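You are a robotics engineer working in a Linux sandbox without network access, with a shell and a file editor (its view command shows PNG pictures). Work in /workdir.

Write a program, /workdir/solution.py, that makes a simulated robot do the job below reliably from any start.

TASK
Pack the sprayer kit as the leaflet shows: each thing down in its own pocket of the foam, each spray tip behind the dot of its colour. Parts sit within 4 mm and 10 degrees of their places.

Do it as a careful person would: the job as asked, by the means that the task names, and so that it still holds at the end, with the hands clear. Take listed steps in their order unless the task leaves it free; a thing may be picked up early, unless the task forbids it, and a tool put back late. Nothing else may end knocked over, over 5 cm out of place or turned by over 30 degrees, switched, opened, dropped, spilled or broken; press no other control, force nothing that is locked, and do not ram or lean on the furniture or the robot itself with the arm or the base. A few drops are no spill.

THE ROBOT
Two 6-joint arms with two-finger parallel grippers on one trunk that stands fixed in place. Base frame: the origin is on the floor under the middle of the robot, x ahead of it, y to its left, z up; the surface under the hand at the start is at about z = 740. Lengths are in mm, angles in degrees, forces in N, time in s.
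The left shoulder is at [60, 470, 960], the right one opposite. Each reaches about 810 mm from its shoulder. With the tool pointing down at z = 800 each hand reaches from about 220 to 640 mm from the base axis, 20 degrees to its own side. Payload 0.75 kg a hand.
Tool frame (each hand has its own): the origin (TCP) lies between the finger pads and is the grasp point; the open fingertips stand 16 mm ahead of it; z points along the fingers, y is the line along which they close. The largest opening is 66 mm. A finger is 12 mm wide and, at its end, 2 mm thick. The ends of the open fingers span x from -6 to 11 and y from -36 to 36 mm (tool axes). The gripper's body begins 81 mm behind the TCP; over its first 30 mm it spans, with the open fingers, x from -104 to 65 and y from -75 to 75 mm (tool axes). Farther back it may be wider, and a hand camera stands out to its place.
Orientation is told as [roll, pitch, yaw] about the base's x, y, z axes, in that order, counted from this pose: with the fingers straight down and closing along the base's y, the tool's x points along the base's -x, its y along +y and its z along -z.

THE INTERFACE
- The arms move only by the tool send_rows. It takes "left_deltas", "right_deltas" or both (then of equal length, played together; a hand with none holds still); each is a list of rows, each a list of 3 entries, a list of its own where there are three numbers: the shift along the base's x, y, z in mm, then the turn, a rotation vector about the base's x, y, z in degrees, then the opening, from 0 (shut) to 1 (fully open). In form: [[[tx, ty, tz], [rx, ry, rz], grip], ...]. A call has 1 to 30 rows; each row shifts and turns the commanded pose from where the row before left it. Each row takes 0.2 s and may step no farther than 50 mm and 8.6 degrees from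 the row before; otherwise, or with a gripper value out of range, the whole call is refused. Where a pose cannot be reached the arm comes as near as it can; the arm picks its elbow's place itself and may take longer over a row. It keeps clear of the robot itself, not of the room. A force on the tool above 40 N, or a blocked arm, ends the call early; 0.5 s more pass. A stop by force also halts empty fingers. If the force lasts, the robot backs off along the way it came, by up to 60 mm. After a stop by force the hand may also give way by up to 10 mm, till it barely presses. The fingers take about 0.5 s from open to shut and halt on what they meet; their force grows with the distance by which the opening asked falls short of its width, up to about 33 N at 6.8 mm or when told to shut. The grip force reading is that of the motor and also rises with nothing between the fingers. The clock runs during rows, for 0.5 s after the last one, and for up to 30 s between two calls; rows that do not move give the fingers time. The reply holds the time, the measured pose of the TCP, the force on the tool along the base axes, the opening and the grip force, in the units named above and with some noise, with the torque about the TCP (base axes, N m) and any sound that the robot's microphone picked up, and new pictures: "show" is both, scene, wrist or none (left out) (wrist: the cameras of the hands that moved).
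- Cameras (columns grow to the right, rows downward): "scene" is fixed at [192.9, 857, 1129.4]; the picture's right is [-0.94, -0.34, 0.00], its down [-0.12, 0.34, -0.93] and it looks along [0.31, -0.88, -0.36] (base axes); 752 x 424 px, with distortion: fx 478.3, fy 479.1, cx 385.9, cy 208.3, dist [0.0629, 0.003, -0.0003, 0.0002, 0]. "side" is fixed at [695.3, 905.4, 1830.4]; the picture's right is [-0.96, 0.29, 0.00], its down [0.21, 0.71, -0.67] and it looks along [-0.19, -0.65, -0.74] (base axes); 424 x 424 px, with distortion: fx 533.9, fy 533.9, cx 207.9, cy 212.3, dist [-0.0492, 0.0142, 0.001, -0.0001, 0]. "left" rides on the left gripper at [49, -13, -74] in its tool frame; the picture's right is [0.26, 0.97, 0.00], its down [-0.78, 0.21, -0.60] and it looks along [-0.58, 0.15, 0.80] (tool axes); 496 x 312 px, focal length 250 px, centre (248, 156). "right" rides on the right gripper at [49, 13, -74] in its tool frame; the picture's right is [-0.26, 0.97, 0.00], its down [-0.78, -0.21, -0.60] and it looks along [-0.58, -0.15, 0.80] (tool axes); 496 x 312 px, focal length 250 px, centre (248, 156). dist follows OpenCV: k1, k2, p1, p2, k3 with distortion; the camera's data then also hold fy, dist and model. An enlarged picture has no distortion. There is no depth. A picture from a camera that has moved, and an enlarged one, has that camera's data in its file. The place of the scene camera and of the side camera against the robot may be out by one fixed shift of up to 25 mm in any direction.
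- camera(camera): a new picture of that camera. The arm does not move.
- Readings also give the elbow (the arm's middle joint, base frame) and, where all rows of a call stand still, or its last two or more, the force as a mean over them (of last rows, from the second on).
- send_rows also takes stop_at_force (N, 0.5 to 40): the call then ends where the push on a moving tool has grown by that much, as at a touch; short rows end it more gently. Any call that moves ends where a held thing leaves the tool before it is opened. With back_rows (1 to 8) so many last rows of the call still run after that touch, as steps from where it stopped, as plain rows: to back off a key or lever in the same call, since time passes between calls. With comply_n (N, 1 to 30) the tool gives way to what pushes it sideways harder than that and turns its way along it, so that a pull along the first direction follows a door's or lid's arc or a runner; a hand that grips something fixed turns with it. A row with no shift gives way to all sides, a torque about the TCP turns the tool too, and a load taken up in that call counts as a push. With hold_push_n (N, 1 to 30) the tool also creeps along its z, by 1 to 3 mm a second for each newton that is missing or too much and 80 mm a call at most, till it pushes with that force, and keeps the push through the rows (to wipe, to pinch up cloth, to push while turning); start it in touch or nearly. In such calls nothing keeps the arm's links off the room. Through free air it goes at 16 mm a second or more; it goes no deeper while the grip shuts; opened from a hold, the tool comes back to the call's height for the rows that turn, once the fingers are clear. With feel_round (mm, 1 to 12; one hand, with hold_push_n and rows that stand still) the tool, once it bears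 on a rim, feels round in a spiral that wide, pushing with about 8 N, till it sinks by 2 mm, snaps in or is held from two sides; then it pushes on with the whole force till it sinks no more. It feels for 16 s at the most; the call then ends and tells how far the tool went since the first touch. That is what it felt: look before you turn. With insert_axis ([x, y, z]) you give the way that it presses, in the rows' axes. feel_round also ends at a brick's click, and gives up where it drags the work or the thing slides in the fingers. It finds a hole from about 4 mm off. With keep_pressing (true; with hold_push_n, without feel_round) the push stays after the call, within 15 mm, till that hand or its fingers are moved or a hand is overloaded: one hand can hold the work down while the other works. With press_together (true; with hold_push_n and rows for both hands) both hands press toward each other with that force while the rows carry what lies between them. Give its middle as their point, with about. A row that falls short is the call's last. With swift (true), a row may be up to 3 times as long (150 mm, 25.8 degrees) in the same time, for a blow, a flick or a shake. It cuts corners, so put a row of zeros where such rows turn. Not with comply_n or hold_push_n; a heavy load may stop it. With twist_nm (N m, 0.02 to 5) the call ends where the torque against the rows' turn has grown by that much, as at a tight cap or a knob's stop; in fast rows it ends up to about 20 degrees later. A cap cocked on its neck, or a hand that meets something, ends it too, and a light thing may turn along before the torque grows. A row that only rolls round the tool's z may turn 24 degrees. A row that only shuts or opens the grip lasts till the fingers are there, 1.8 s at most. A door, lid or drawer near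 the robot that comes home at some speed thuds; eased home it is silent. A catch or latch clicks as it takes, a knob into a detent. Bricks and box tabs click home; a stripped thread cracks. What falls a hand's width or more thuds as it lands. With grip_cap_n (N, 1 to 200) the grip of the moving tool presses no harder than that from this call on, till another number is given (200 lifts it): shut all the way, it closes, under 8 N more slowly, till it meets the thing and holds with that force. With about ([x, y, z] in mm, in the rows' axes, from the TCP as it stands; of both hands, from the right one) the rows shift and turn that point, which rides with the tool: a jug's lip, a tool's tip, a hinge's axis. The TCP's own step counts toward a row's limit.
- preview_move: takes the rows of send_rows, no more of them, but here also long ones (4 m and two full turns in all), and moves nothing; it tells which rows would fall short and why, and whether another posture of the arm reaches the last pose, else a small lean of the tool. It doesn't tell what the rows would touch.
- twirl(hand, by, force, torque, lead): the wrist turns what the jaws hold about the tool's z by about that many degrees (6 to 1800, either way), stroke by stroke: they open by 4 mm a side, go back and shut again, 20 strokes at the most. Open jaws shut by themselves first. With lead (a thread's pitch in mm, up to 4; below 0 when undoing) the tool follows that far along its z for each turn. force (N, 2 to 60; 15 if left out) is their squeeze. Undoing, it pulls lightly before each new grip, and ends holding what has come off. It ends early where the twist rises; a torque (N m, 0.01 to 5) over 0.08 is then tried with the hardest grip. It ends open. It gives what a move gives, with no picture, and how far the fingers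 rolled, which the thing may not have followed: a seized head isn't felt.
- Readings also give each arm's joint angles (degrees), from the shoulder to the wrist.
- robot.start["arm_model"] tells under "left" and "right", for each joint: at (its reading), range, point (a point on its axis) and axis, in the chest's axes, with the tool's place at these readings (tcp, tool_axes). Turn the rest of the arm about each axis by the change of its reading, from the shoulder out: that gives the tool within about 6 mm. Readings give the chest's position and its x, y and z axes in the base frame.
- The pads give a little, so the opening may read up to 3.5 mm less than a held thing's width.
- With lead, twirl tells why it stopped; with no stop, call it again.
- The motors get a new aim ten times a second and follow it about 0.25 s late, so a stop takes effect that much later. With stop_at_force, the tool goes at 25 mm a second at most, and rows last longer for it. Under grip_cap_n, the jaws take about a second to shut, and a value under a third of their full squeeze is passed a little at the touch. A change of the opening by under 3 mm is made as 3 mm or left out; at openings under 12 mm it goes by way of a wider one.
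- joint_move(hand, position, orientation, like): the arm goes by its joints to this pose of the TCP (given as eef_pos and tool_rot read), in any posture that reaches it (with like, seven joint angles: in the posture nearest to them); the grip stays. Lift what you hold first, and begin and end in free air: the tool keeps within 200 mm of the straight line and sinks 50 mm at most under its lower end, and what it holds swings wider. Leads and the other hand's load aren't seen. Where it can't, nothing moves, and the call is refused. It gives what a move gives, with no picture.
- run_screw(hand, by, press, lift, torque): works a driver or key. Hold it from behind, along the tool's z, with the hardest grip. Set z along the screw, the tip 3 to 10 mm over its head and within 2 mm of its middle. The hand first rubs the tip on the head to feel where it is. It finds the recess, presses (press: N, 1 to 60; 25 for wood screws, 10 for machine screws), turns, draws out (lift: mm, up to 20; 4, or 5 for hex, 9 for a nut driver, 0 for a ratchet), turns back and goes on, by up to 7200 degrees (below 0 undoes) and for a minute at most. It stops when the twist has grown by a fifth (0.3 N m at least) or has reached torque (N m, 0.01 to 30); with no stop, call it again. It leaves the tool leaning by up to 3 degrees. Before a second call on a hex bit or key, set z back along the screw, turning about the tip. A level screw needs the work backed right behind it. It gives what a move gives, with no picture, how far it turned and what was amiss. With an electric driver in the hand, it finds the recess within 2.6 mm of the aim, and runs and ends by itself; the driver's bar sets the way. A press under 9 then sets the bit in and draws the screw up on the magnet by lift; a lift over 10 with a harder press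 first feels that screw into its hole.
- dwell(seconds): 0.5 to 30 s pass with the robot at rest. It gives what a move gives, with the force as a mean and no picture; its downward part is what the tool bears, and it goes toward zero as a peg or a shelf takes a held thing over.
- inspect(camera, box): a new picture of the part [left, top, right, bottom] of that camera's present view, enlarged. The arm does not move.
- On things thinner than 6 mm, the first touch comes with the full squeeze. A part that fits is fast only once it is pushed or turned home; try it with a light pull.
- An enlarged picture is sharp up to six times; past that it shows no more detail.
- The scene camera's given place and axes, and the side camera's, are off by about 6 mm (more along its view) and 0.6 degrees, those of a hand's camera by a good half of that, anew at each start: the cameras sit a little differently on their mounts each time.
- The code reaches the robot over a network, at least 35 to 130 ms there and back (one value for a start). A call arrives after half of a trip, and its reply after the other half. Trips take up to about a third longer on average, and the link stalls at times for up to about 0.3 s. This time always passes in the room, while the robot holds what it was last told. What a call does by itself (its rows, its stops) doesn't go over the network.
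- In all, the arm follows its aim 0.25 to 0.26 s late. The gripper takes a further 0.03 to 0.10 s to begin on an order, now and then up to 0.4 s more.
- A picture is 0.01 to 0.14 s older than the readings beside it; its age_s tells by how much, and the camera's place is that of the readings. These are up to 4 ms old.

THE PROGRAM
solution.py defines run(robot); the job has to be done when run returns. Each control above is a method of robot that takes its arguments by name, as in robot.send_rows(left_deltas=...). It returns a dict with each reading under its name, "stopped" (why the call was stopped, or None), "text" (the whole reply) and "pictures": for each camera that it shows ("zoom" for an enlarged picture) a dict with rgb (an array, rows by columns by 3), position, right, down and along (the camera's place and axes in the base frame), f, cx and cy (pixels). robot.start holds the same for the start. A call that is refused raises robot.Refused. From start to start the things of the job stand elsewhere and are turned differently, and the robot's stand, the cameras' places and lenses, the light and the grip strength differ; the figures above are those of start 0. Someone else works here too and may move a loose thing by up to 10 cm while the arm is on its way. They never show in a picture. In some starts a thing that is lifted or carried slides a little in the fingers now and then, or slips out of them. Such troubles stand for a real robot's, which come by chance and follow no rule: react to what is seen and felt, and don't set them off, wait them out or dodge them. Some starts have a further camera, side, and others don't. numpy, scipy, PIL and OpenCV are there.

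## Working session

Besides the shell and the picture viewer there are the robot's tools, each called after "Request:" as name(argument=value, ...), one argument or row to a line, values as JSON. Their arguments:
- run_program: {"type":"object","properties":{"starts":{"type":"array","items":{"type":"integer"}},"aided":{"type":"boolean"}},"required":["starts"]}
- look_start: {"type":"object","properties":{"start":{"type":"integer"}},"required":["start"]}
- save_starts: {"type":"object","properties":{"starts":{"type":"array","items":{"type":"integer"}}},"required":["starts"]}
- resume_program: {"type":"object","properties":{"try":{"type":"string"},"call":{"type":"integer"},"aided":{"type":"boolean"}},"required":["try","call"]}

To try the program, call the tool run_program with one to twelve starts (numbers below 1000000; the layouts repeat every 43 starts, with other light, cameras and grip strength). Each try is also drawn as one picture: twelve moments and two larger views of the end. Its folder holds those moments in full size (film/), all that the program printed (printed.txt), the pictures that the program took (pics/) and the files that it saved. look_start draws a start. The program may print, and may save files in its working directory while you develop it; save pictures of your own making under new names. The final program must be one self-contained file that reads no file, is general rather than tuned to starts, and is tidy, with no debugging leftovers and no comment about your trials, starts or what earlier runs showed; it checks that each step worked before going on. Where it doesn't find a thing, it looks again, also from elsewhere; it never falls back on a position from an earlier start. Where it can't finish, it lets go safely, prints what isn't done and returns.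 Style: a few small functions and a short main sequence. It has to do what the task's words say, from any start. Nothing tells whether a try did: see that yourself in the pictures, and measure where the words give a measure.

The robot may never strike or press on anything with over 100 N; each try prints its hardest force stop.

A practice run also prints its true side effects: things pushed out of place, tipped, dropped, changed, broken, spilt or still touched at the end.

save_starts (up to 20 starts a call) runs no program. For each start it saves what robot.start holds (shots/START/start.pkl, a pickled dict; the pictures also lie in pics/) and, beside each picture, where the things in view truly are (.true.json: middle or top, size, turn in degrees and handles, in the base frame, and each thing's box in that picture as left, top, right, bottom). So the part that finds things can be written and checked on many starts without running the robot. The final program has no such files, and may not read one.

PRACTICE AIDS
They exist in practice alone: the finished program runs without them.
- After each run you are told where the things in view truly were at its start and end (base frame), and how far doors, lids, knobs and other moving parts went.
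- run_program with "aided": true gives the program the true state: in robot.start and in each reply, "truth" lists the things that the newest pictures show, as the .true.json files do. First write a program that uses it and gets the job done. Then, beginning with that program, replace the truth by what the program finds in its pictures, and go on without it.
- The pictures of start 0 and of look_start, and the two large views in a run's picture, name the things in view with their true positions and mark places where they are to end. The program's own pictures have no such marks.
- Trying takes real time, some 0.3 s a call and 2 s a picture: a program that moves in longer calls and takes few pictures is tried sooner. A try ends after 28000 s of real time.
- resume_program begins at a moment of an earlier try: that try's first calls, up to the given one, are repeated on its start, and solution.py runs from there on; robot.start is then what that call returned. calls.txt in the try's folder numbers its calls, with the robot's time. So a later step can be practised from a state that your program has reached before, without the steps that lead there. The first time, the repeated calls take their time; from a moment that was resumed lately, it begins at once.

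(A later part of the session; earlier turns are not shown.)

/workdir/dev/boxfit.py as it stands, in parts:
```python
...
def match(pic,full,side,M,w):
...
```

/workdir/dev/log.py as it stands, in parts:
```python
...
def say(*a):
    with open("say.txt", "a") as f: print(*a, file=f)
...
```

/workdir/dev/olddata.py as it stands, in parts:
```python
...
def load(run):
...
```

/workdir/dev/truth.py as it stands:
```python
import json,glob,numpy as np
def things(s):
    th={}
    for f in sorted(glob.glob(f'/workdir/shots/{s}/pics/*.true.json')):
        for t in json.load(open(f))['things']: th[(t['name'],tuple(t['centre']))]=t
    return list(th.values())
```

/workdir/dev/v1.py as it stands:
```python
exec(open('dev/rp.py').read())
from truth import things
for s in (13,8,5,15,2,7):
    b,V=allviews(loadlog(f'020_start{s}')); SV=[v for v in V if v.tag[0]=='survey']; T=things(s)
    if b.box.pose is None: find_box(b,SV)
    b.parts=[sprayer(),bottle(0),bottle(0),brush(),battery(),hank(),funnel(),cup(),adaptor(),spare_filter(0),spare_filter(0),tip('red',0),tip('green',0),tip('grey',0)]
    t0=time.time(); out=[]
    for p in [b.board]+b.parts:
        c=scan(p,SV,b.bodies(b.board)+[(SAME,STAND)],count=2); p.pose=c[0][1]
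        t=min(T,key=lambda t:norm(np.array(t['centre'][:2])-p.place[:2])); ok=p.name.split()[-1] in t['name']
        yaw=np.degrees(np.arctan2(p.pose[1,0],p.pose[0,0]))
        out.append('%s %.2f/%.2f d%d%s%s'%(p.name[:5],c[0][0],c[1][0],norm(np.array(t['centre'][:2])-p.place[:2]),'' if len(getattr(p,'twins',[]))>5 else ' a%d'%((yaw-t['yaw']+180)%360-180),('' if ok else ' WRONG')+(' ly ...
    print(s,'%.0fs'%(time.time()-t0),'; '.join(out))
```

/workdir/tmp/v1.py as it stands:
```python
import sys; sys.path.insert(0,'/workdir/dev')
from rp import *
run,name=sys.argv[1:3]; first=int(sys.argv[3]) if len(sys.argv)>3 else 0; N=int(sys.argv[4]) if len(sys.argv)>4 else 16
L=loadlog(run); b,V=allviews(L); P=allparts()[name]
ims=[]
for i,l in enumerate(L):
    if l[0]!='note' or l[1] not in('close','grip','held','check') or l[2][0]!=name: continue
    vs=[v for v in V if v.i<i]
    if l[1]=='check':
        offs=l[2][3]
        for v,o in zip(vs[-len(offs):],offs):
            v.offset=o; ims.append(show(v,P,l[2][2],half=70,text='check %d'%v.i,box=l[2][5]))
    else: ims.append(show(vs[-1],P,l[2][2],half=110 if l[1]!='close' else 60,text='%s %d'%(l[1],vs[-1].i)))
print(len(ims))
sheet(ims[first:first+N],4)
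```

View /workdir/tmp/m.png

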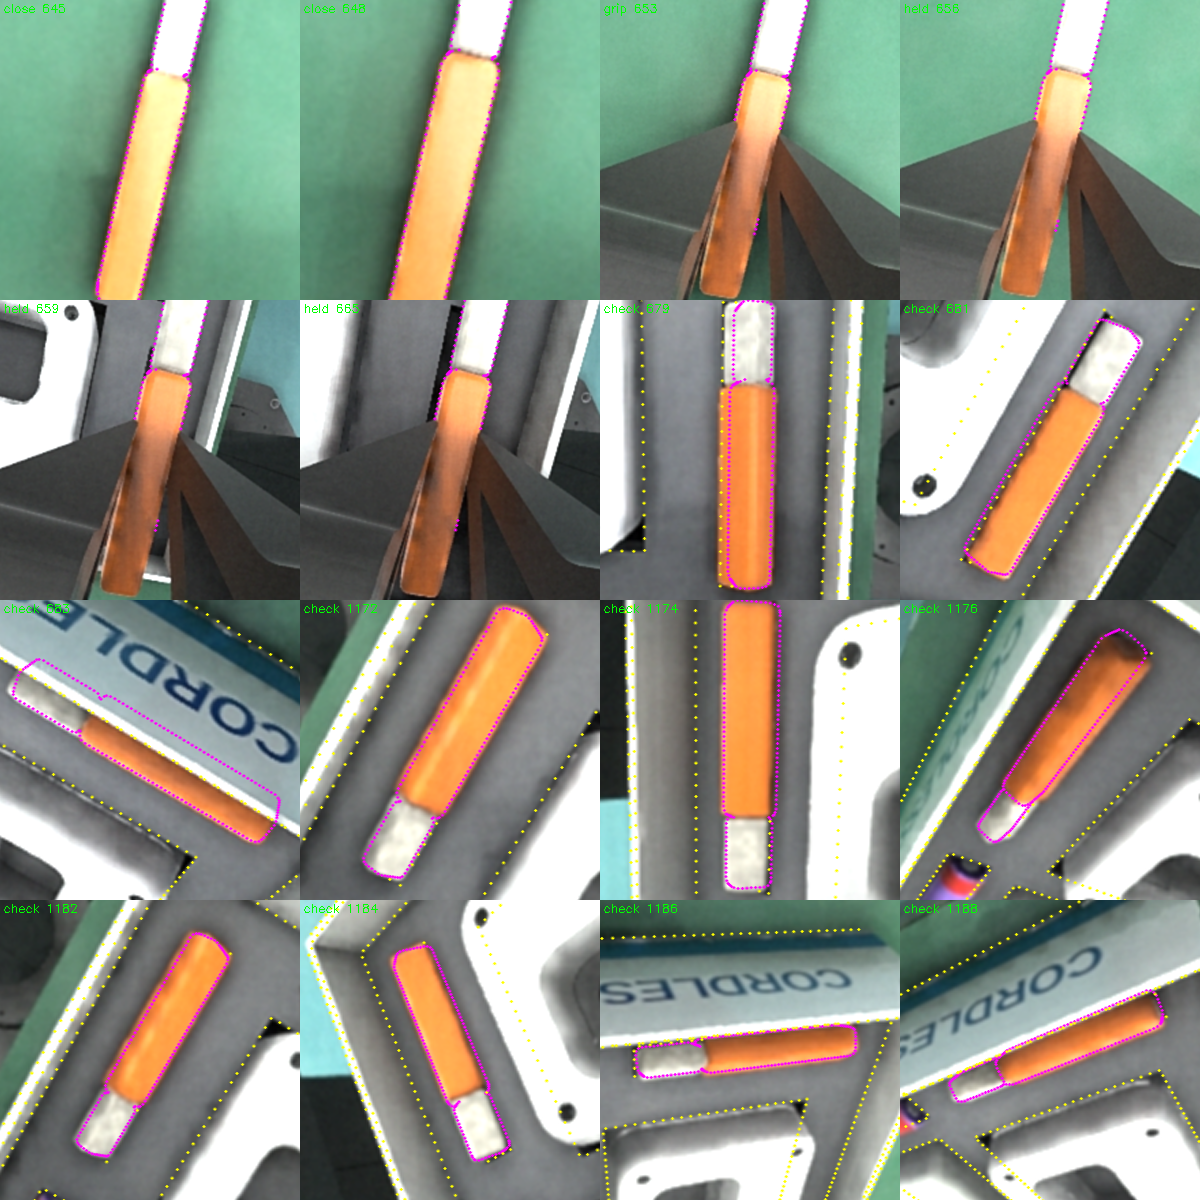

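```bash
cd /workdir; cat > dev/tr.py <<'E'
"tr.py run name-substring: the truth of a thing whenever it changes"
import sys,pickle,glob
L=pickle.load(open(glob.glob(f'/workdir/runs/{sys.argv[1]}/log.pkl')[0],'rb')); last={}
for i,l in enumerate(L):
    if l[0]!='note' and l[2].get('truth'):
        ts=[t for t in l[2]['truth'] if sys.argv[2] in t['name']]
        for t in ts:
            k=(t['name'],tuple(t['centre']),t['yaw'],t['tilt'])
            if k not in last: print(i,*k)
            last[k]=1
E
python3 dev/tr.py 027_start18 brush; python3 dev/tr.py 027_start18 'kit box'
```

```text
0 cleaning brush (383.0, 254.0, 748.0) -93.0 0
652 cleaning brush (384.0, 254.0, 748.0) -93.0 0
655 cleaning brush (383.0, 252.0, 832.0) -93.0 1
658 cleaning brush (293.0, -39.0, 865.0) -90.0 0
662 cleaning brush (286.0, -40.0, 801.0) -90.0 1
664 cleaning brush (287.0, -40.0, 801.0) -90.0 1
668 cleaning brush (288.0, -41.0, 800.0) -90.0 0
669 cleaning brush (288.0, -40.0, 798.0) -90.0 0
670 cleaning brush (288.0, -40.0, 796.0) -90.0 0
671 cleaning brush (289.0, -39.0, 793.0) -90.0 0
672 cleaning brush (289.0, -38.0, 791.0) -90.0 1
673 cleaning brush (289.0, -39.0, 788.0) -90.0 1
674 cleaning brush (289.0, -38.0, 785.0) -90.0 1
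675 cleaning brush (289.0, -38.0, 783.0) -90.0 21
676 cleaning brush (286.0, -38.0, 780.0) -90.0 49
986 cleaning brush (287.0, -38.0, 780.0) -90.0 49
1055 cleaning brush (287.0, -38.0, 780.0) -90.0 50
1056 cleaning brush (287.0, -38.0, 780.0) -90.0 52
1271 cleaning brush (287.0, -37.0, 780.0) -90.0 52
0 kit box (392.0, -147.0, 772.0) -89.0 0
565 kit box (393.0, -147.0, 772.0) -89.0 0
566 kit box (391.0, -147.0, 772.0) -90.0 0
986 kit box (392.0, -147.0, 772.0) -90.0 0
```

```bash
cd /workdir; grep -v '^     ' runs/027_start9/say.txt | grep -v 'box  q 0.[89]\|box  q 1' | awk '/^brush/{p=1} p' | cut -c1-170 | head -120; python3 dev/tr.py 027_start9 brush | awk 'NR<3 || NR%3==0' | head -40
```

```text
brush left cost 3 total 3 lean 20 
  close q 0.70 n 112 [-1.2 -0.1  0.4  0.2 -0.2  1.7  0. ]
  close q 0.88 n 114 [-17.6  16.9  -0.9  -0.3   0.3  -0.8  -0. ]
  grip 10.9/12.2 q 0.45 n 30 [ 1.3 -0.5 -0.  -0.  -0.2  0.9 -0. ] [-0.2 -0.2 -0.2]
  held q 0.45 n 30 | q 0.45 n 32 [-0.3 -0.3  0.2 -0.3  0.5  0.5  0.3]
  held q 0.48 n 32 | q 0.78 n 35 [ -3.2  -0.8 -26.8  -1.7  33.7  -9.2   0.9]
  held q 0.07 n 3 | q 0.88 n 21 [ 11.7  -0.7 -17.6  -2.    6.1  -2.4   0.1]
TROUBLE the left arm was stopped: stopped in row 4 (left hand): the force on the tool passed its limit at 40 N (the readings are from after the stop); the commanded pose 
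  held q 0.44 n 11 | q 0.62 n 50 [54.5  0.3 -1.3  1.  48.7 -2.7 -0.1]
brush right cost 3 total 3 lean 25 
  close q 0.30 n 47 [-7.5  5.9  0.  -0.5  0.3  8.1  0.2]
TROUBLE the brush is not where it was 
  find brush 0.79 (array([ 483.9, -115.5,  787.2]), 4) [0.79, 0.77, 0.64, 0.64, 0.63, 0.57]
  check brush q 0.93 n 439 [ 0.5 -1.  -1.9 -3.6  1.8 -0.4  0.2]
  box  q 0.75 n 555 [-0.3  0.2 -0.1  0.  -0.2  0.1 -0.2]
  check brush q 0.93 n 734 [ 0.6 -0.8 -1.8 -3.5  1.7 -0.3  0.2]
brush right cost 4 total 4 lean 20 
  close q 0.98 n 157 [ 0.5 -0.5 -0.3  0.3 -0.2  0.1  0.1]
  close q 0.97 n 151 [-0.1  0.3  0.1  0.5 -0.3 -0.2  0.1]
  grip 10.7/12.2 q 1.00 n 56 [-0.1 -0.1  0.  -0.   0.  -0.1  0.1] [ 0.4 -0.3  0.9]
  held q 1.00 n 56 | q 1.00 n 58 [-0.1  0.2  0.3  0.7  0.4  0.2  0.1]
  held q 1.00 n 56 | q 1.00 n 58 [ 1.3 -0.  -0.9 -0.4 -3.1 -0.5  0. ]
  held q 1.00 n 56 | q 1.00 n 56 [ 0.6  0.1 -0.8  0.2 -1.3  0.1  0.1]
  box  q 0.77 n 44 [-1.  -2.  -5.8 -0.1 -0.1 -0.3 -2.5]
  held q 1.00 n 56 | q 0.98 n 55 [ 0.2  0.1 -0.8 -0.1 -0.5  0.2  0. ]
  box  q 0.49 n 26 [-0.7 -2.  -4.8 -0.2 -0.1  0.  -1.9]
  held q 1.00 n 56 | q 1.00 n 56 [ 0.6  0.1 -1.2 -0.  -1.5  0.1  0.1]
  box  q 0.62 n 31 [-0.9  0.  -6.2 -0.2 -0.1 -0.1 -2.9]
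  held q 1.00 n 58 | q 1.00 n 56 [ 1.1  0.1 -1.2 -0.1 -2.9  0.   0.1]
  box  q 0.71 n 34 [-0.4  0.  -0.6  0.2  0.   0.  -1.6]
  held q 1.00 n 58 | q 1.00 n 59 [ 1.1  0.1 -1.1  0.1 -3.4  0.2  0.1]
  box  q 0.51 n 25 [ 0.2 -0.5 -6.3 -0.2 -0.1 -0.2 -2.9]
  tries 5 spare 2.8
  check brush q 0.84 n 263 [ 0.2  4.7  1.   4.1  1.  -3.2  1.4]
  check brush q 0.81 n 354 [ 2.4  6.4  1.5  3.9 -7.  -3.2  2.1]
brush left cost 16 total 16 lean 13 
  close q 0.95 n 87 [-0.9 -0.5 -0.2 -0.6 -0.1 -0.5  1.2]
  close q 0.90 n 78 [-0.3 -0.3  0.1 -0.2 -0.1  0.1  1. ]
  grip 14.9/12.2 q 1.00 n 37 [ 0.5  2.4  0.   0.  -0.   2.  -0.1] [-1.3 -1.   0.1]
TROUBLE the brush is not properly between the fingers 
  find brush 0.60 (array([315.9, 111.3, 783.7]), 100) [0.6, 0.48, 0.46, 0.45, 0.41, 0.4]
  check brush q 0.92 n 428 [-0.4  0.5 -0.5  0.4 -0.9  0.  -0.1]
  check brush q 0.90 n 662 [-0.3  0.7 -0.6 -0.  -3.3  0.  -0. ]
brush left cost 254 total 330 lean 35 ('stop', array([368.9,  21.4, 844.6]), 90)
  close q 0.99 n 143 [ 0.6 -0.2 -0.2 -0.3 -0.  -0.2  0. ]
  close q 0.98 n 130 [-0.3  0.  -0.1 -0.1  0.  -0.  -0.1]
TROUBLE the left arm was stopped: stopped in row 1 (left hand): the force on the tool passed its limit at 40 N (the readings are from after the stop); the commanded pose 
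brush right cost 258 total 334 lean 35 ('stop', array([397.8, -30. , 844.4]), 90)
  close q 0.97 n 152 [ 8.5 -0.   0.3 -0.6  0.3 -4.9  0. ]
  close q 0.95 n 148 [ 0.1 -0.   0.3 -0.6  0.4 -0.2 -0.1]
  grip 15.3/16.1 q 0.95 n 82 [ 0.2  2.1 -0.  -0.  -0.1  0.9 -0.1] [ 1.9  1.7 -1.3]
  held q 0.92 n 79 | q 0.98 n 84 [-0.4 -0.   2.   0.6  0.2  0.6  0.4]
  held q 0.94 n 81 | q 0.99 n 86 [-1.9 -0.2  4.   1.   2.8  1.4 -0.4]
  box  q 0.59 n 55 [-1.1  0.2  0.5  0.1 -0.  -0.2  0.1]
brush right cost 7 total 7 lean 55 
  close q 0.87 n 100 [ 2.5 -0.1  0.2  0.3  0.3 -1.8 -0.4]
  close q 0.84 n 114 [-0.6 -9.5  0.6  0.1 -0.  -8.5 -0. ]
  grip 0.0/12.2 q 0.86 n 51 [ 0.4  0.8  0.1 -0.  -0.2  3.6 -1.1] [2.7 0.6 0.7]
TROUBLE the brush is not properly between the fingers 
  find brush 0.54 (array([336.9, -31.1, 792.3]), 14) [0.54, 0.54, 0.5, 0.49, 0.47, 0.44]
  box  q 0.73 n 131 [-0.1 -0.2 -0.6 -0.1 -0.1 -0.3 -0.1]
  check brush q 0.74 n 317 [-0.2  2.3  1.2 10.2  3.5  2.   0.7]
  box  q 0.68 n 207 [-0.4  0.2 -0.7 -0.1 -0.2 -0.1 -0.2]
  check brush q 0.78 n 572 [-0.1  2.7  2.5 18.   6.2  4.1 -0.1]
brush right cost 89 total 131 lean 34 ('stop', array([364. , -54. , 799.5]), 0)
drag [ 60.  103.9   0. ] right cost 0 [ 177.5 -105.8   65. ]
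brush left cost 31 total 31 lean 49 
  close q 0.71 n 103 [-1.7  0.3 -0.   0.8 -0.  -2.9  1.6]
  close q 0.82 n 119 [-0.4 -0.3  0.2  1.1 -0.   0.1  1.7]
  grip 10.7/12.2 q 0.77 n 57 [-0.1 -0.1  0.  -0.1  0.1  2.9  2.1] [ 0.3 -0.7 -0.1]
  held q 0.50 n 37 | q 0.85 n 57 [-8.  -0.8  8.9 -2.5 36.8 -4.1  0. ]
  held q 0.84 n 57 | q 0.82 n 59 [-4.6  0.   0.4 -1.9  4.5 -0.6  0.3]
  held q 0.52 n 36 | q 0.88 n 64 [-5.4 -0.   2.3 -2.5 13.9 -0.1 -0. ]
  tries 1 spare 0.0
TROUBLE the left arm was stopped: it cannot get there 
  check brush q 0.77 n 251 [ 0.1 -0.8  0.5 -3.   6.8 -1.8  0.1]
adaptor right cost 9 total 9 lean 30 
  rivals [152, 108, 132, 108]
  close q 0.99 n 153 [-0.5  0.9 -0.5 -0.7  0.2  0.5  0.1]
  rivals [152, 96, 132, 96]
  close q 0.99 n 153 [ 0.3 -0.1 -0.7 -0.  -1.2 -0.4 -0.1]
  grip 25.0/25.8 q 1.00 n 89 [-0.1  0.1 -0.  -0.  -0.   0.3 -0.1] [0.5 0.2 0.5]
  held q 0.29 n 26 | q 1.00 n 100 [-8.3 -0.5 12.2  0.   9.4  0.7  0.2]
  held q 0.97 n 97 | q 0.97 n 97 [-0.1 -0.1  0.4  0.2 -0.3 -0.4  0.2]
  held q 0.93 n 93 | q 0.95 n 92 [ 0.8  0.2 -0.7  0.5 -1.8 -0.4  0.1]
  tries 1 spare 0.0
  rivals [95, 23, 33, 10]
  check adaptor q 0.66 n 194 [-0.3 -1.3  0.  -0.8  3.7  1.4  0.4]
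cup right cost 3 total 3 lean 30 
  rivals [113, 77]
  close q 0.78 n 158 [-1.8  0.7  0.2 -0.7  1.7  2.7  0.3]
  rivals [-148, -107]
  close q 0.08 n 10 [ 0.5 -0.   0.1 -0.  -0.1  0.4  0.1]
TROUBLE the cup is not where it was 
  find cup 0.48 (array([ 596.9, -201. ,  761. ]), 0) [0.48, 0.48, 0.16, 0.11, 0.07, 0.06]
cup right cost 3 total 3 lean 30 
  rivals [73, 133]
  close q 1.00 n 133 [ 0.1 -0.1  0.1 -0.6 -0.3  1.9  0.3]
TROUBLE the cup lies another way round 
cup right cost 5 total 82 lean 45 ('stop', array([313.7, -88.6, 758.5]), 90)
  rivals [133, 165]
  close q 0.91 n 184 [-0.1  0.1  0.2  0.1  0.6  1.4 -0. ]
TROUBLE the cup lies another way round 
cup right cost 3 total 3 lean 30 
  rivals [95, 133]
  close q 1.00 n 133 [-0.1  0.2  0.1  0.2  0.5  2.4  0.2]
TROUBLE the cup lies another way round 
cup right cost 5 total 81 lean 44 ('stop', array([ 340.1, -165.6,  758.5]), 90)
  rivals [105, 147]
  close q 0.86 n 175 [-0.5  0.5 -0.7  0.8 -0.3  1.1 -0.8]
TROUBLE the cup lies another way round 
cup right cost 3 total 3 lean 29 
  rivals [113, 133]
  close q 1.00 n 133 [ 0.1 -0.1  0.1 -0.4 -0.2  1.9  0.2]
TROUBLE the cup lies another way round 
cup right cost 5 total 83 lean 49 ('stop', array([ 423.4, -304.5,  758.5]), 90)
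  rivals [133, 191]
  close q 0.97 n 197 [-0.  -0.   0.   0.2  0.4  0.9 -0.1]
TROUBLE the cup lies another way round 
cup right cost 3 total 3 lean 31 
0 cleaning brush (339.0, 485.0, 748.0) -44.0 0
847 cleaning brush (339.0, 485.0, 748.0) -43.0 0
850 cleaning brush (339.0, 486.0, 833.0) -43.0 0
857 cleaning brush (332.0, 138.0, 799.0) 79.0 19
864 cleaning brush (337.0, 138.0, 846.0) 82.0 21
870 cleaning brush (459.0, -88.0, 878.0) -43.0 76
873 cleaning brush (459.0, -88.0, 864.0) -44.0 75
876 cleaning brush (460.0, -88.0, 858.0) -44.0 75
932 cleaning brush (491.0, -117.0, 785.0) -44.0 0
942 cleaning brush (327.0, 109.0, 800.0) -89.0 1
949 cleaning brush (327.0, 110.0, 785.0) -89.0 1
952 cleaning brush (327.0, 112.0, 785.0) -89.0 0
955 cleaning brush (324.0, 108.0, 789.0) -89.0 2
962 cleaning brush (325.0, 111.0, 792.0) -89.0 1
965 cleaning brush (325.0, 112.0, 801.0) -89.0 1
968 cleaning brush (326.0, 110.0, 802.0) -89.0 1
973 cleaning brush (326.0, 109.0, 788.0) -89.0 1
981 cleaning brush (327.0, 112.0, 785.0) -90.0 0
987 cleaning brush (329.0, 115.0, 797.0) -90.0 1
990 cleaning brush (326.0, 111.0, 786.0) -89.0 1
994 cleaning brush (327.0, 114.0, 786.0) -89.0 0
1001 cleaning brush (326.0, 111.0, 802.0) -89.0 3
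1007 cleaning brush (324.0, 111.0, 793.0) -90.0 3
1010 cleaning brush (324.0, 111.0, 787.0) -89.0 3
1013 cleaning brush (325.0, 112.0, 785.0) -89.0 0
1062 cleaning brush (324.0, 111.0, 782.0) -89.0 78
1110 cleaning brush (324.0, 111.0, 783.0) -89.0 73
1113 cleaning brush (332.0, 112.0, 783.0) -95.0 90
1131 cleaning brush (409.0, -35.0, 940.0) -95.0 88
1137 cleaning brush (406.0, -39.0, 853.0) -5.0 90
1140 cleaning brush (406.0, -40.0, 846.0) 18.0 90
1143 cleaning brush (408.0, -38.0, 844.0) 34.0 90
1146 cleaning brush (409.0, -38.0, 844.0) 68.0 90
1149 cleaning brush (408.0, -38.0, 844.0) -89.0 90
1210 cleaning brush (345.0, -31.0, 794.0) -160.0 154
1213 cleaning brush (369.0, 12.0, 793.0) -161.0 139
1216 cleaning brush (395.0, 60.0, 793.0) -161.0 137
1295 cleaning brush (404.0, 76.0, 871.0) -161.0 150
1303 cleaning brush (383.0, 213.0, 810.0) 88.0 143
1309 cleaning brush (385.0, 214.0, 797.0) 88.0 153
```

```bash
cd /workdir; python3 dev/tr.py 027_start9 brush | tail -8;  python3 dev/tr.py 027_start9 brush | head -12; python3 dev/tr.py 027_start9 cup | head; python3 tmp/v1.py 027_start9 brush 0 20
```

```text
2194 cleaning brush (382.0, 217.0, 778.0) 90.0 180
2295 cleaning brush (381.0, 217.0, 778.0) 90.0 180
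2338 cleaning brush (373.0, 204.0, 778.0) 91.0 180
2339 cleaning brush (360.0, 185.0, 778.0) 92.0 180
2340 cleaning brush (351.0, 168.0, 778.0) 92.0 180
2341 cleaning brush (342.0, 150.0, 778.0) 92.0 180
2342 cleaning brush (333.0, 132.0, 778.0) 92.0 180
2343 cleaning brush (324.0, 115.0, 778.0) 92.0 180
0 cleaning brush (339.0, 485.0, 748.0) -44.0 0
847 cleaning brush (339.0, 485.0, 748.0) -43.0 0
850 cleaning brush (339.0, 486.0, 833.0) -43.0 0
853 cleaning brush (332.0, 133.0, 862.0) 91.0 0
854 cleaning brush (332.0, 132.0, 862.0) 91.0 0
857 cleaning brush (332.0, 138.0, 799.0) 79.0 19
858 cleaning brush (334.0, 137.0, 799.0) 82.0 19
863 cleaning brush (335.0, 137.0, 799.0) 81.0 20
864 cleaning brush (337.0, 138.0, 846.0) 82.0 21
865 cleaning brush (462.0, -82.0, 876.0) -45.0 25
869 cleaning brush (440.0, -76.0, 847.0) -48.0 66
870 cleaning brush (459.0, -88.0, 878.0) -43.0 76
0 dosing cup (581.0, -248.0, 761.0) -166.0 0
1391 dosing cup (604.0, -203.0, 761.0) -167.0 0
1441 dosing cup (604.0, -203.0, 762.0) -166.0 2
1444 dosing cup (601.0, -204.0, 839.0) -166.0 2
1447 dosing cup (548.0, -53.0, 876.0) -7.0 36
1448 dosing cup (525.0, 9.0, 888.0) -78.0 4
1452 dosing cup (521.0, 1.0, 811.0) -78.0 2
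1453 dosing cup (522.0, 2.0, 812.0) -78.0 2
1454 dosing cup (523.0, 4.0, 815.0) -78.0 2
1458 dosing cup (523.0, 4.0, 805.0) -79.0 2
75
```

View /workdir/tmp/m.png

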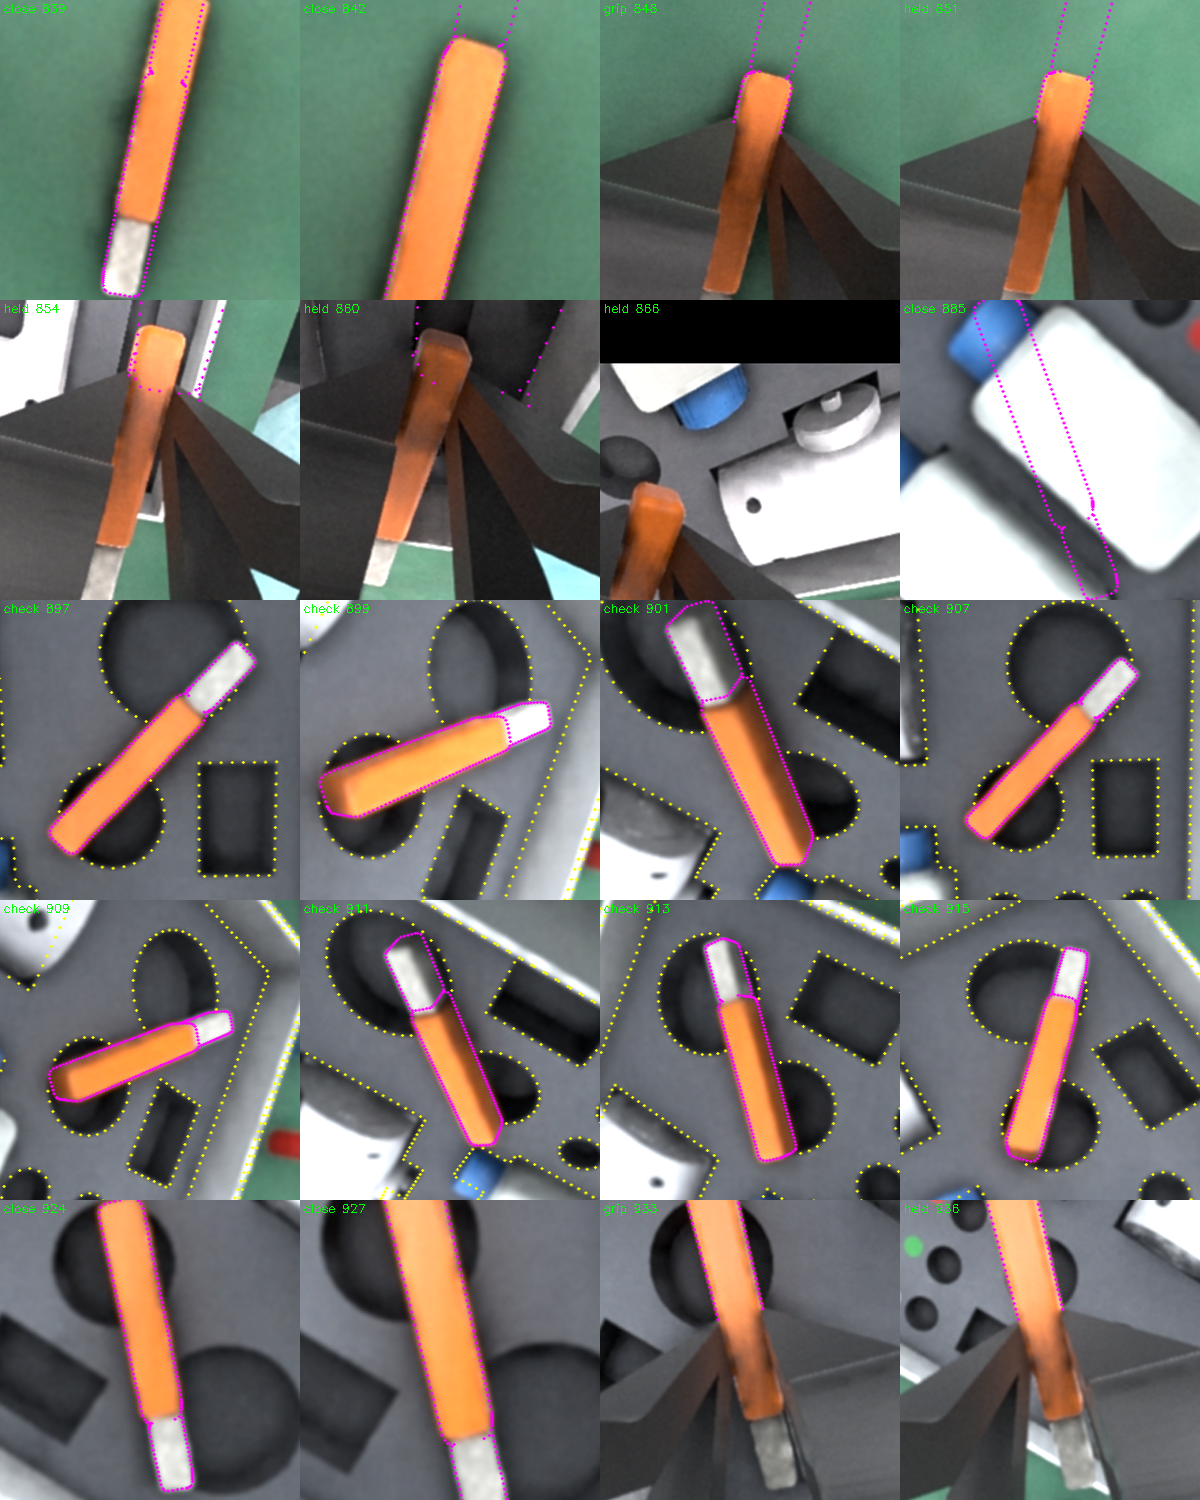

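```bash
cd /workdir; python3 tmp/v1.py 027_start9 cup 0 12; cp tmp/m.png tmp/m1.png; python3 - <<'E'
import sys; sys.path.insert(0,'/workdir/dev')
from truth import *
for s in range(20):
    print(s,[(t['name'],t['tilt']) for t in things(s) if t['tilt']>4])
E
ls -la runs/027_start3/; grep -v '^     ' runs/027_start3/say.txt | grep -v 'box  q 0.[89]\|box  q 1' | awk '/^filter/{p=1} p' | cut -c1-170 | head -70
```

```text
22
0 []
1 []
2 []
3 [('spare filter', 90)]
4 []
5 []
6 [('spare filter', 90)]
7 []
8 [('spare filter', 90)]
9 []
10 []
11 []
12 []
13 []
14 []
15 [('spare filter', 90)]
16 []
17 []
18 []
19 []
total 1976
drwxr-xr-x  4 agent agent    4096 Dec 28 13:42 .
drwxr-xr-x 55 agent agent    4096 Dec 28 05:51 ..
-rw-r--r--  1 agent agent  203648 Jan  1  1970 calls.txt
drwxr-xr-x  2 agent agent    4096 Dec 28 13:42 film
-rw-r--r--  1 agent agent 1414494 Jan  1  1970 film.png
drwxr-xr-x  2 agent agent  270336 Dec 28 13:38 pics
-rw-r--r--  1 agent agent     390 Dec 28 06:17 printed.txt
-rw-r--r--  1 agent agent   24692 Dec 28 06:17 say.txt
-rw-r--r--  1 agent agent   73882 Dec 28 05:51 solution.py
filter right cost 3 total 3 lean 25 
  close q 1.00 n 94 [-0.1  0.6  0.   1.6 -0.7  0.4  0. ]
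  close q 1.00 n 85 [ 0.1  0.2  0.2  0.2 -0.1 -0.1  0.3]
  grip 16.3/18.0 q 0.92 n 36 [-0.4  0.2  0.   0.1  0.3  0.4  1. ] [ 0.1 -0.2  1.2]
  held q 0.95 n 36 | q 1.00 n 33 [ 1.2 -0.1 -1.9 -0.7  0.8 -0.6 -0.1]
  held q 1.00 n 39 | q 1.00 n 34 [ 0.5  0.1 -1.1  0.5  1.6 -0.   0. ]
  held q 1.00 n 39 | q 1.00 n 37 [ 0.7 -0.1 -1.2  0.1  1.3 -0.2 -0.1]
  tries 1 spare 1.0
  check filter q 1.00 n 285 [-0.7  0.5  0.2 -0.9 -0.1  0.   0.3]
filter right cost 3 total 3 lean 25 
  close q 0.72 n 79 [ 0.2 -0.3  0.5  0.  -0.1  0.6  1.9]
  close q 0.64 n 56 [-4.9  1.3 -0.1  1.5  2.7  1.6 -0.5]
  grip 0.0/18.0 q 0.59 n 26 [ 0.1  2.   0.   0.1 -0.  -1.5 -0. ] [-3.2 -2.9 -2.8]
TROUBLE the filter is not properly between the fingers 
  find filter 0.14 (array([ 245.9, -483.9,  756. ]), 0) [0.14, 0.14, 0.12, 0.11, 0.11, 0.11]
  find filter 0.30 (array([ 251.2, -483.3,  749. ]), 90) [0.3, 0.29, 0.13, 0.13, 0.09, 0.09]
filter right cost 39 total 82 lean 40 ('stop', array([352. , -72. , 799.6]), 0)
  close q 0.95 n 163 [-4.  -0.8  0.4 -0.5  1.4  2.5  0.4]
  close q 0.92 n 158 [ 0.1  0.   0.1 -0.2  0.4  0.   0.3]
  grip 16.6/18.0 q 0.89 n 92 [-0.4 -0.2 -0.   0.   0.  -1.1  0.3] [-1.2 -0.2 -0.1]
  held q 0.95 n 99 | q 0.96 n 100 [ 0.1  0.1  0.  -0.1 -0.4 -0.2  0.2]
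  held q 0.90 n 94 | q 0.89 n 93 [-0.2  0.1  0.5  0.   0.3 -0.1  0.3]
filter right cost 3 total 3 lean 25 
  close q 0.87 n 96 [ 1.6  1.2  0.1 -0.  -0.1  0.6  0.2]
  close q 0.90 n 84 [-0.3 -0.2  0.1 -0.2 -0.2  0.6  0.1]
  grip 0.0/18.0 q 0.45 n 9 [-0.2 -1.7  0.  -0.   0.   2.9  0.2] [ 0.5 -8.4  5.9]
TROUBLE the filter is not properly between the fingers 
  find filter 0.31 (array([357.9, -95.6, 791.2]), 29) [0.31, 0.3, 0.22, 0.17, 0.17, 0.16]
  box  q 0.70 n 96 [ 0.2 -0.1  0.  -0.1 -0.  -0.   0.3]
  check filter q 0.74 n 37 [ -3.9   8.7  -8.8 -22.7   1.5   0.   -0.1]
  box  q 0.66 n 154 [-0.1  0.4 -0.  -0.1  0.  -0.1  0.2]
  box  q 0.76 n 317 [ 0.2 -0.3  0.5  0.  -0.   0.2  0. ]
  check filter q 0.52 n 116 [-2.4 -2.  -8.5  2.6 -9.5 -0.3  1. ]
TROUBLE the filter is not where it was put 
  find filter 0.31 (array([ 379.2, -100.3,  786.6]), 91) [0.31, 0.31, 0.22, 0.21, 0.2, 0.19]
  check filter q 0.96 n 245 [-0.3  0.1 -0.1 -0.2 -2.4  0.2  0.1]
  check filter q 0.87 n 309 [-0.2 -0.1 -0.2 -1.1  0.7  1.1  0.3]
filter right cost 408 total 451 lean 38 ('stop', array([ 348., -610.,  740.]), 0)
  box  q 0.78 n 525 [ 0.   0.  -0.5 -0.1  0.1  0.   0.2]
  check sprayer q 0.92 n 602 [ 0.2 -0.1 -0.2 -0.2  0.1 -0.7  0.2]
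  box  q 0.57 n 176 [-0.4 -0.1  0.  -0.   0.  -0.1  0.2]
  check bottle q 0.99 n 246 [-0.2  2.1 -0.9 -1.6 -0.3 -0.2  0.2]
  box  q 0.77 n 326 [ 0.1  0.  -0.4 -0.1  0.1 -0.1  0.1]
  check bottle q 1.00 n 249 [ 1.1 -1.7 -0.6 -0.2 -0.4 -0.6  0.2]
  check cable hank q 0.82 n 352 [ 0.3  0.4  0.4 -0.5 -0.7  0.3  0.3]
  check battery q 0.98 n 155 [-0.1  0.5  0.2 -0.5  9.  -0.2 -0.1]
  box  q 0.42 n 94 [-2.4 -4.9  1.9 -0.  -0.   0.7  0.2]
TROUBLE the box is not where it was 
```

View /workdir/tmp/m1.png

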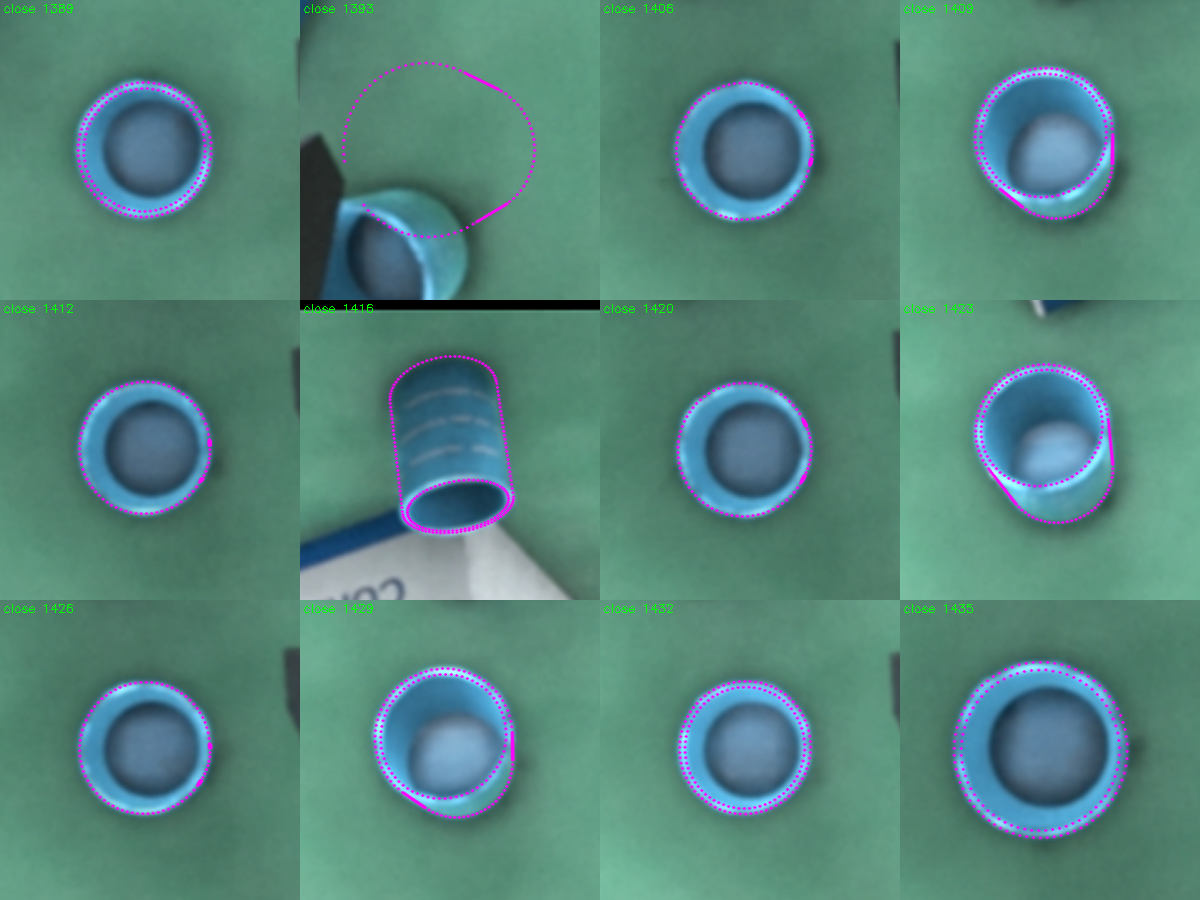

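View /workdir/runs/027_start3/film.png

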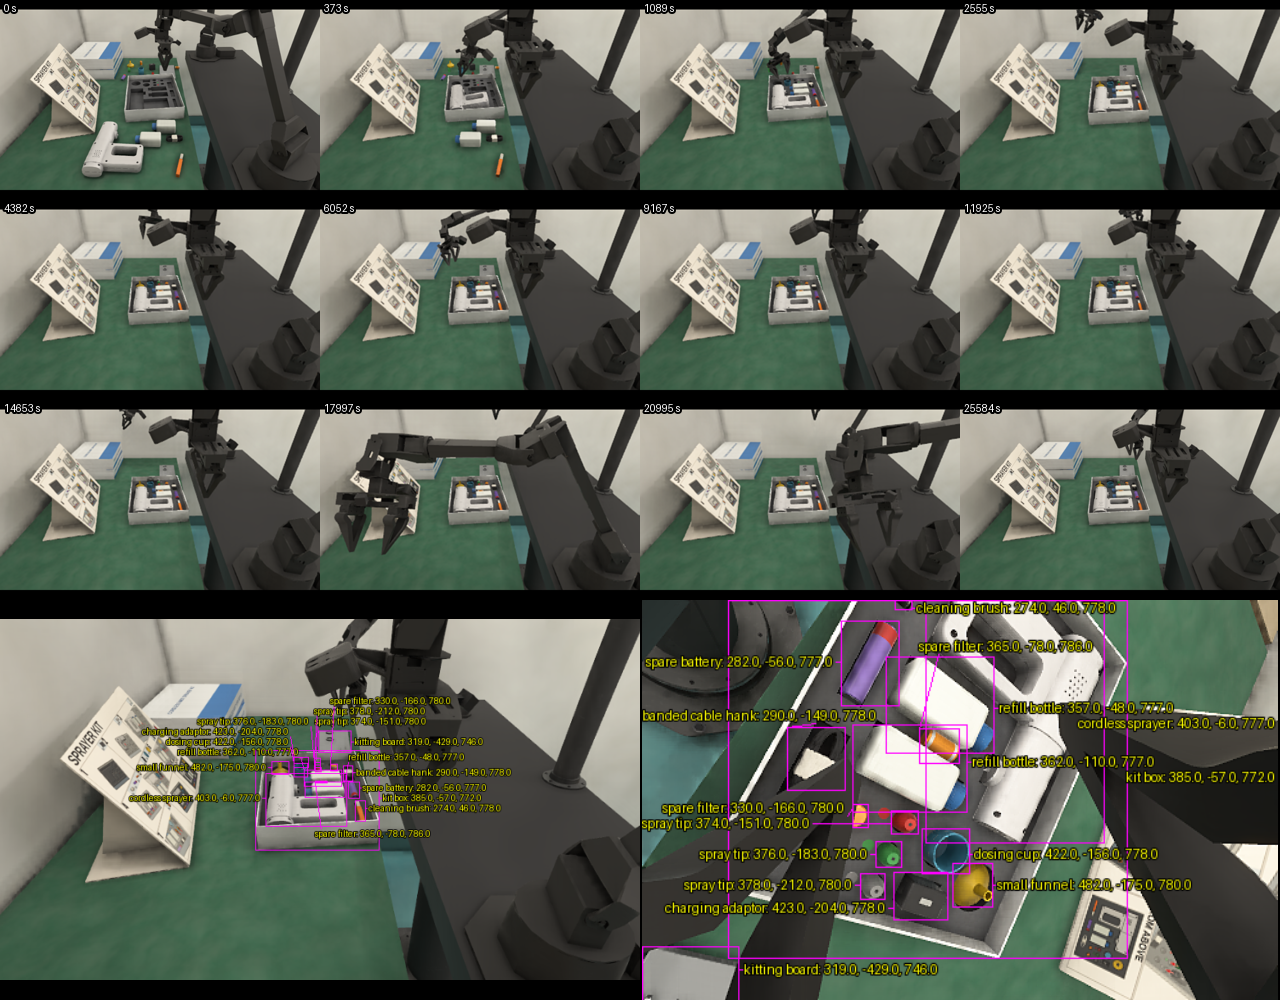

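```bash
cd /workdir; ls runs/027_start3/pics | wc -l; du -sh runs/027_start3 runs; df -h /workdir | tail -1; cat runs/027_start3/printed.txt; grep -n 'stopped' runs/027_start3/calls.txt | head; head -3 runs/027_start3/calls.txt; ls runs/027_start3/pics | head -5
```

```text
7980
856M	runs/027_start3
3.5G	runs
/dev/vda        252G  6.0G   76G   8% /
the left arm was stopped: stopped in row 1 (left hand): the force on the tool passed its limit at 40 N (the readings are from after the stop); the commanded pose is now the measured one
the right arm was stopped: it cannot get there
the filter is not properly between the fingers
the filter is not properly between the fingers
the filter is not where it was put
the box is not where it was
1 1.9 s joint_move
2 3.2 s joint_move
3 6.3 s send_rows
000_left.json
000_left.png
000_right.json
000_right.png
000_scene.json
```

```bash
cd /workdir; ls runs/*/log.pkl | tr '\n' ' '; python3 - <<'E'
import glob,re,numpy as np
rows=[]
for f in sorted(glob.glob('/workdir/runs/02[4-7]*/say.txt')):
    prev=''
    for l in open(f):
        m=re.match(r'\s+box  q (\S+) n (\d+) \[(.*)\]',l)
        if m: rows.append([float(m[1]),int(m[2]),prev.startswith('  held')]+[float(x) for x in m[3].split()])
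        prev=l
R=np.array(rows); np.set_printoptions(precision=2,suppress=True,linewidth=150)
for held in (0,1):
  for lo,hi in((0,60),(60,100),(100,150),(150,250),(250,999)):
    r=R[(R[:,1]>=lo)&(R[:,1]<hi)&(R[:,2]==held)]
    if len(r): print(held,lo,hi,len(r),'q pct',np.percentile(r[:,0],[0,5,25,50]),'z pct',np.percentile(r[:,5],[0,5,25,50,75,95,100]),'xy',np.percentile(np.hypot(r[:,3],r[:,4]),[50,95,100]),'glare',np.percentile(r[:,9],[5,50,95]))
E
```

```text
runs/004_start2/log.pkl runs/005_start1/log.pkl runs/005_start2/log.pkl runs/005_start5/log.pkl runs/006_start3/log.pkl runs/013_start0/log.pkl runs/019_start16/log.pkl runs/019_start3/log.pkl runs/019_start4/log.pkl runs/019_start5/log.pkl runs/019_start8/log.pkl runs/020_start13/log.pkl runs/020_start15/log.pkl runs/020_start2/log.pkl runs/020_start5/log.pkl runs/020_start7/log.pkl runs/020_start8/log.pkl runs/021_start7/log.pkl runs/022_start1/log.pkl runs/022_start10/log.pkl runs/022_start12/log.pkl runs/022_start5/log.pkl runs/022_start6/log.pkl runs/022_start9/log.pkl runs/023_start10/log.pkl runs/023_start7/log.pkl runs/024_start1/log.pkl runs/024_start15/log.pkl runs/024_start4/log.pkl runs/026_start1/log.pkl runs/026_start12/log.pkl runs/026_start16/log.pkl runs/026_start8/log.pkl runs/027_start17/log.pkl runs/027_start18/log.pkl runs/027_start8/log.pkl runs/027_start9/log.pkl 0 0 60 3 q pct [0.   0.03 0.17 0.34] z pct [-4.8  -4.32 -2.4   0.    0.75  1.35  1.5 ] xy [1.64 3.49 3.7 ] glare [-1.62  0.    0.63]
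0 60 100 18 q pct [0.42 0.66 0.76 0.85] z pct [-2.6  -1.75 -0.4  -0.2   0.08  0.71  1.9 ] xy [0.77 5.09 5.46] glare [-0.5  0.1  0.3]
0 100 150 71 q pct [0.49 0.71 0.81 0.92] z pct [-2.5  -1.2  -0.6  -0.3   0.    0.45  1.1 ] xy [0.51 3.88 4.4 ] glare [-0.7  0.1  0.4]
0 150 250 422 q pct [0.56 0.76 0.85 0.91] z pct [-1.9 -0.8 -0.5 -0.3 -0.   0.3  1.1] xy [0.45 2.41 5.24] glare [-0.2  0.1  0.3]
0 250 999 661 q pct [0.71 0.79 0.87 0.91] z pct [-1.3 -0.6 -0.3 -0.1  0.1  0.4  1.4] xy [0.41 1.52 5.43] glare [-0.2  0.   0.2]
1 0 60 31 q pct [0.49 0.54 0.77 0.93] z pct [-6.3  -6.   -0.85 -0.5  -0.2   4.55  7.2 ] xy [0.45 2.53 2.91] glare [-2.75  0.    0.3 ]
1 60 100 91 q pct [0.75 0.9  0.96 0.98] z pct [-1.5  -0.65 -0.4  -0.1   0.    0.35  5.6 ] xy [0.22 1.32 3.44] glare [-0.1  0.1  0.2]
1 100 150 150 q pct [0.72 0.83 0.88 0.94] z pct [-2.  -0.7 -0.4 -0.2  0.   0.2  0.6] xy [0.31 1.28 3.89] glare [-0.1  0.1  0.3]
1 150 250 176 q pct [0.76 0.86 0.93 0.97] z pct [-0.9  -0.6  -0.33 -0.2   0.    0.23  0.6 ] xy [0.32 0.85 1.96] glare [-0.1  0.1  0.2]
1 250 999 65 q pct [0.8  0.83 0.91 0.95] z pct [-0.7  -0.58 -0.3  -0.1   0.    0.3   0.7 ] xy [0.42 1.13 3.26] glare [-0.1  0.1  0.2]
```

```bash
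cd /workdir; python3 - <<'E'
import glob,re,numpy as np,collections
T=collections.defaultdict(list)
for f in sorted(glob.glob('/workdir/runs/02[4-7]*/say.txt')):
    name=None
    for l in open(f):
        m=re.match(r'([a-z ]+) (left|right) cost',l)
        if m: name=m[1]
        m=re.match(r'  tries (\d+)',l)
        if m: T[name.split()[-1]].append(int(m[1]))
for k,v in T.items(): print(k,v)
E
```

```text
sprayer [1, 1, 4, 1, 1, 1, 1, 4, 1, 12, 1, 1, 1, 1, 1, 1, 1, 1, 1, 11, 1]
bottle [1, 1, 1, 1, 1, 1, 1, 1, 1, 1, 1, 1, 1, 1, 1, 1, 1, 1, 1, 1, 1, 1, 1, 1]
hank [1, 1, 1, 1, 1, 1, 1, 1, 1, 1, 1, 1]
brush [1, 1, 1, 1, 1, 2, 2, 1, 1, 1, 1, 1, 1, 1, 1, 1, 1, 1, 1, 5, 1]
battery [1, 1, 1, 1, 1, 1, 1, 1, 1, 1, 1]
adaptor [1, 1, 1, 1, 3, 12, 2, 1, 1, 16, 1]
cup [2, 1, 1, 1, 1, 1, 16, 1, 1, 1, 1]
funnel [2, 3, 1, 1, 2, 2, 1, 1, 1, 1, 16]
tip [1, 5, 1, 1, 1, 1, 1, 1, 1, 1, 7, 1, 1, 1, 2, 1, 3, 1, 1, 1, 1, 1, 1, 2, 1, 1, 1, 1, 2, 1, 1, 3, 1]
filter [1, 1, 1, 1, 12, 1, 1, 1, 1, 1, 1, 1, 1, 2, 1, 1, 1, 1, 1, 1, 1, 1, 1]
```

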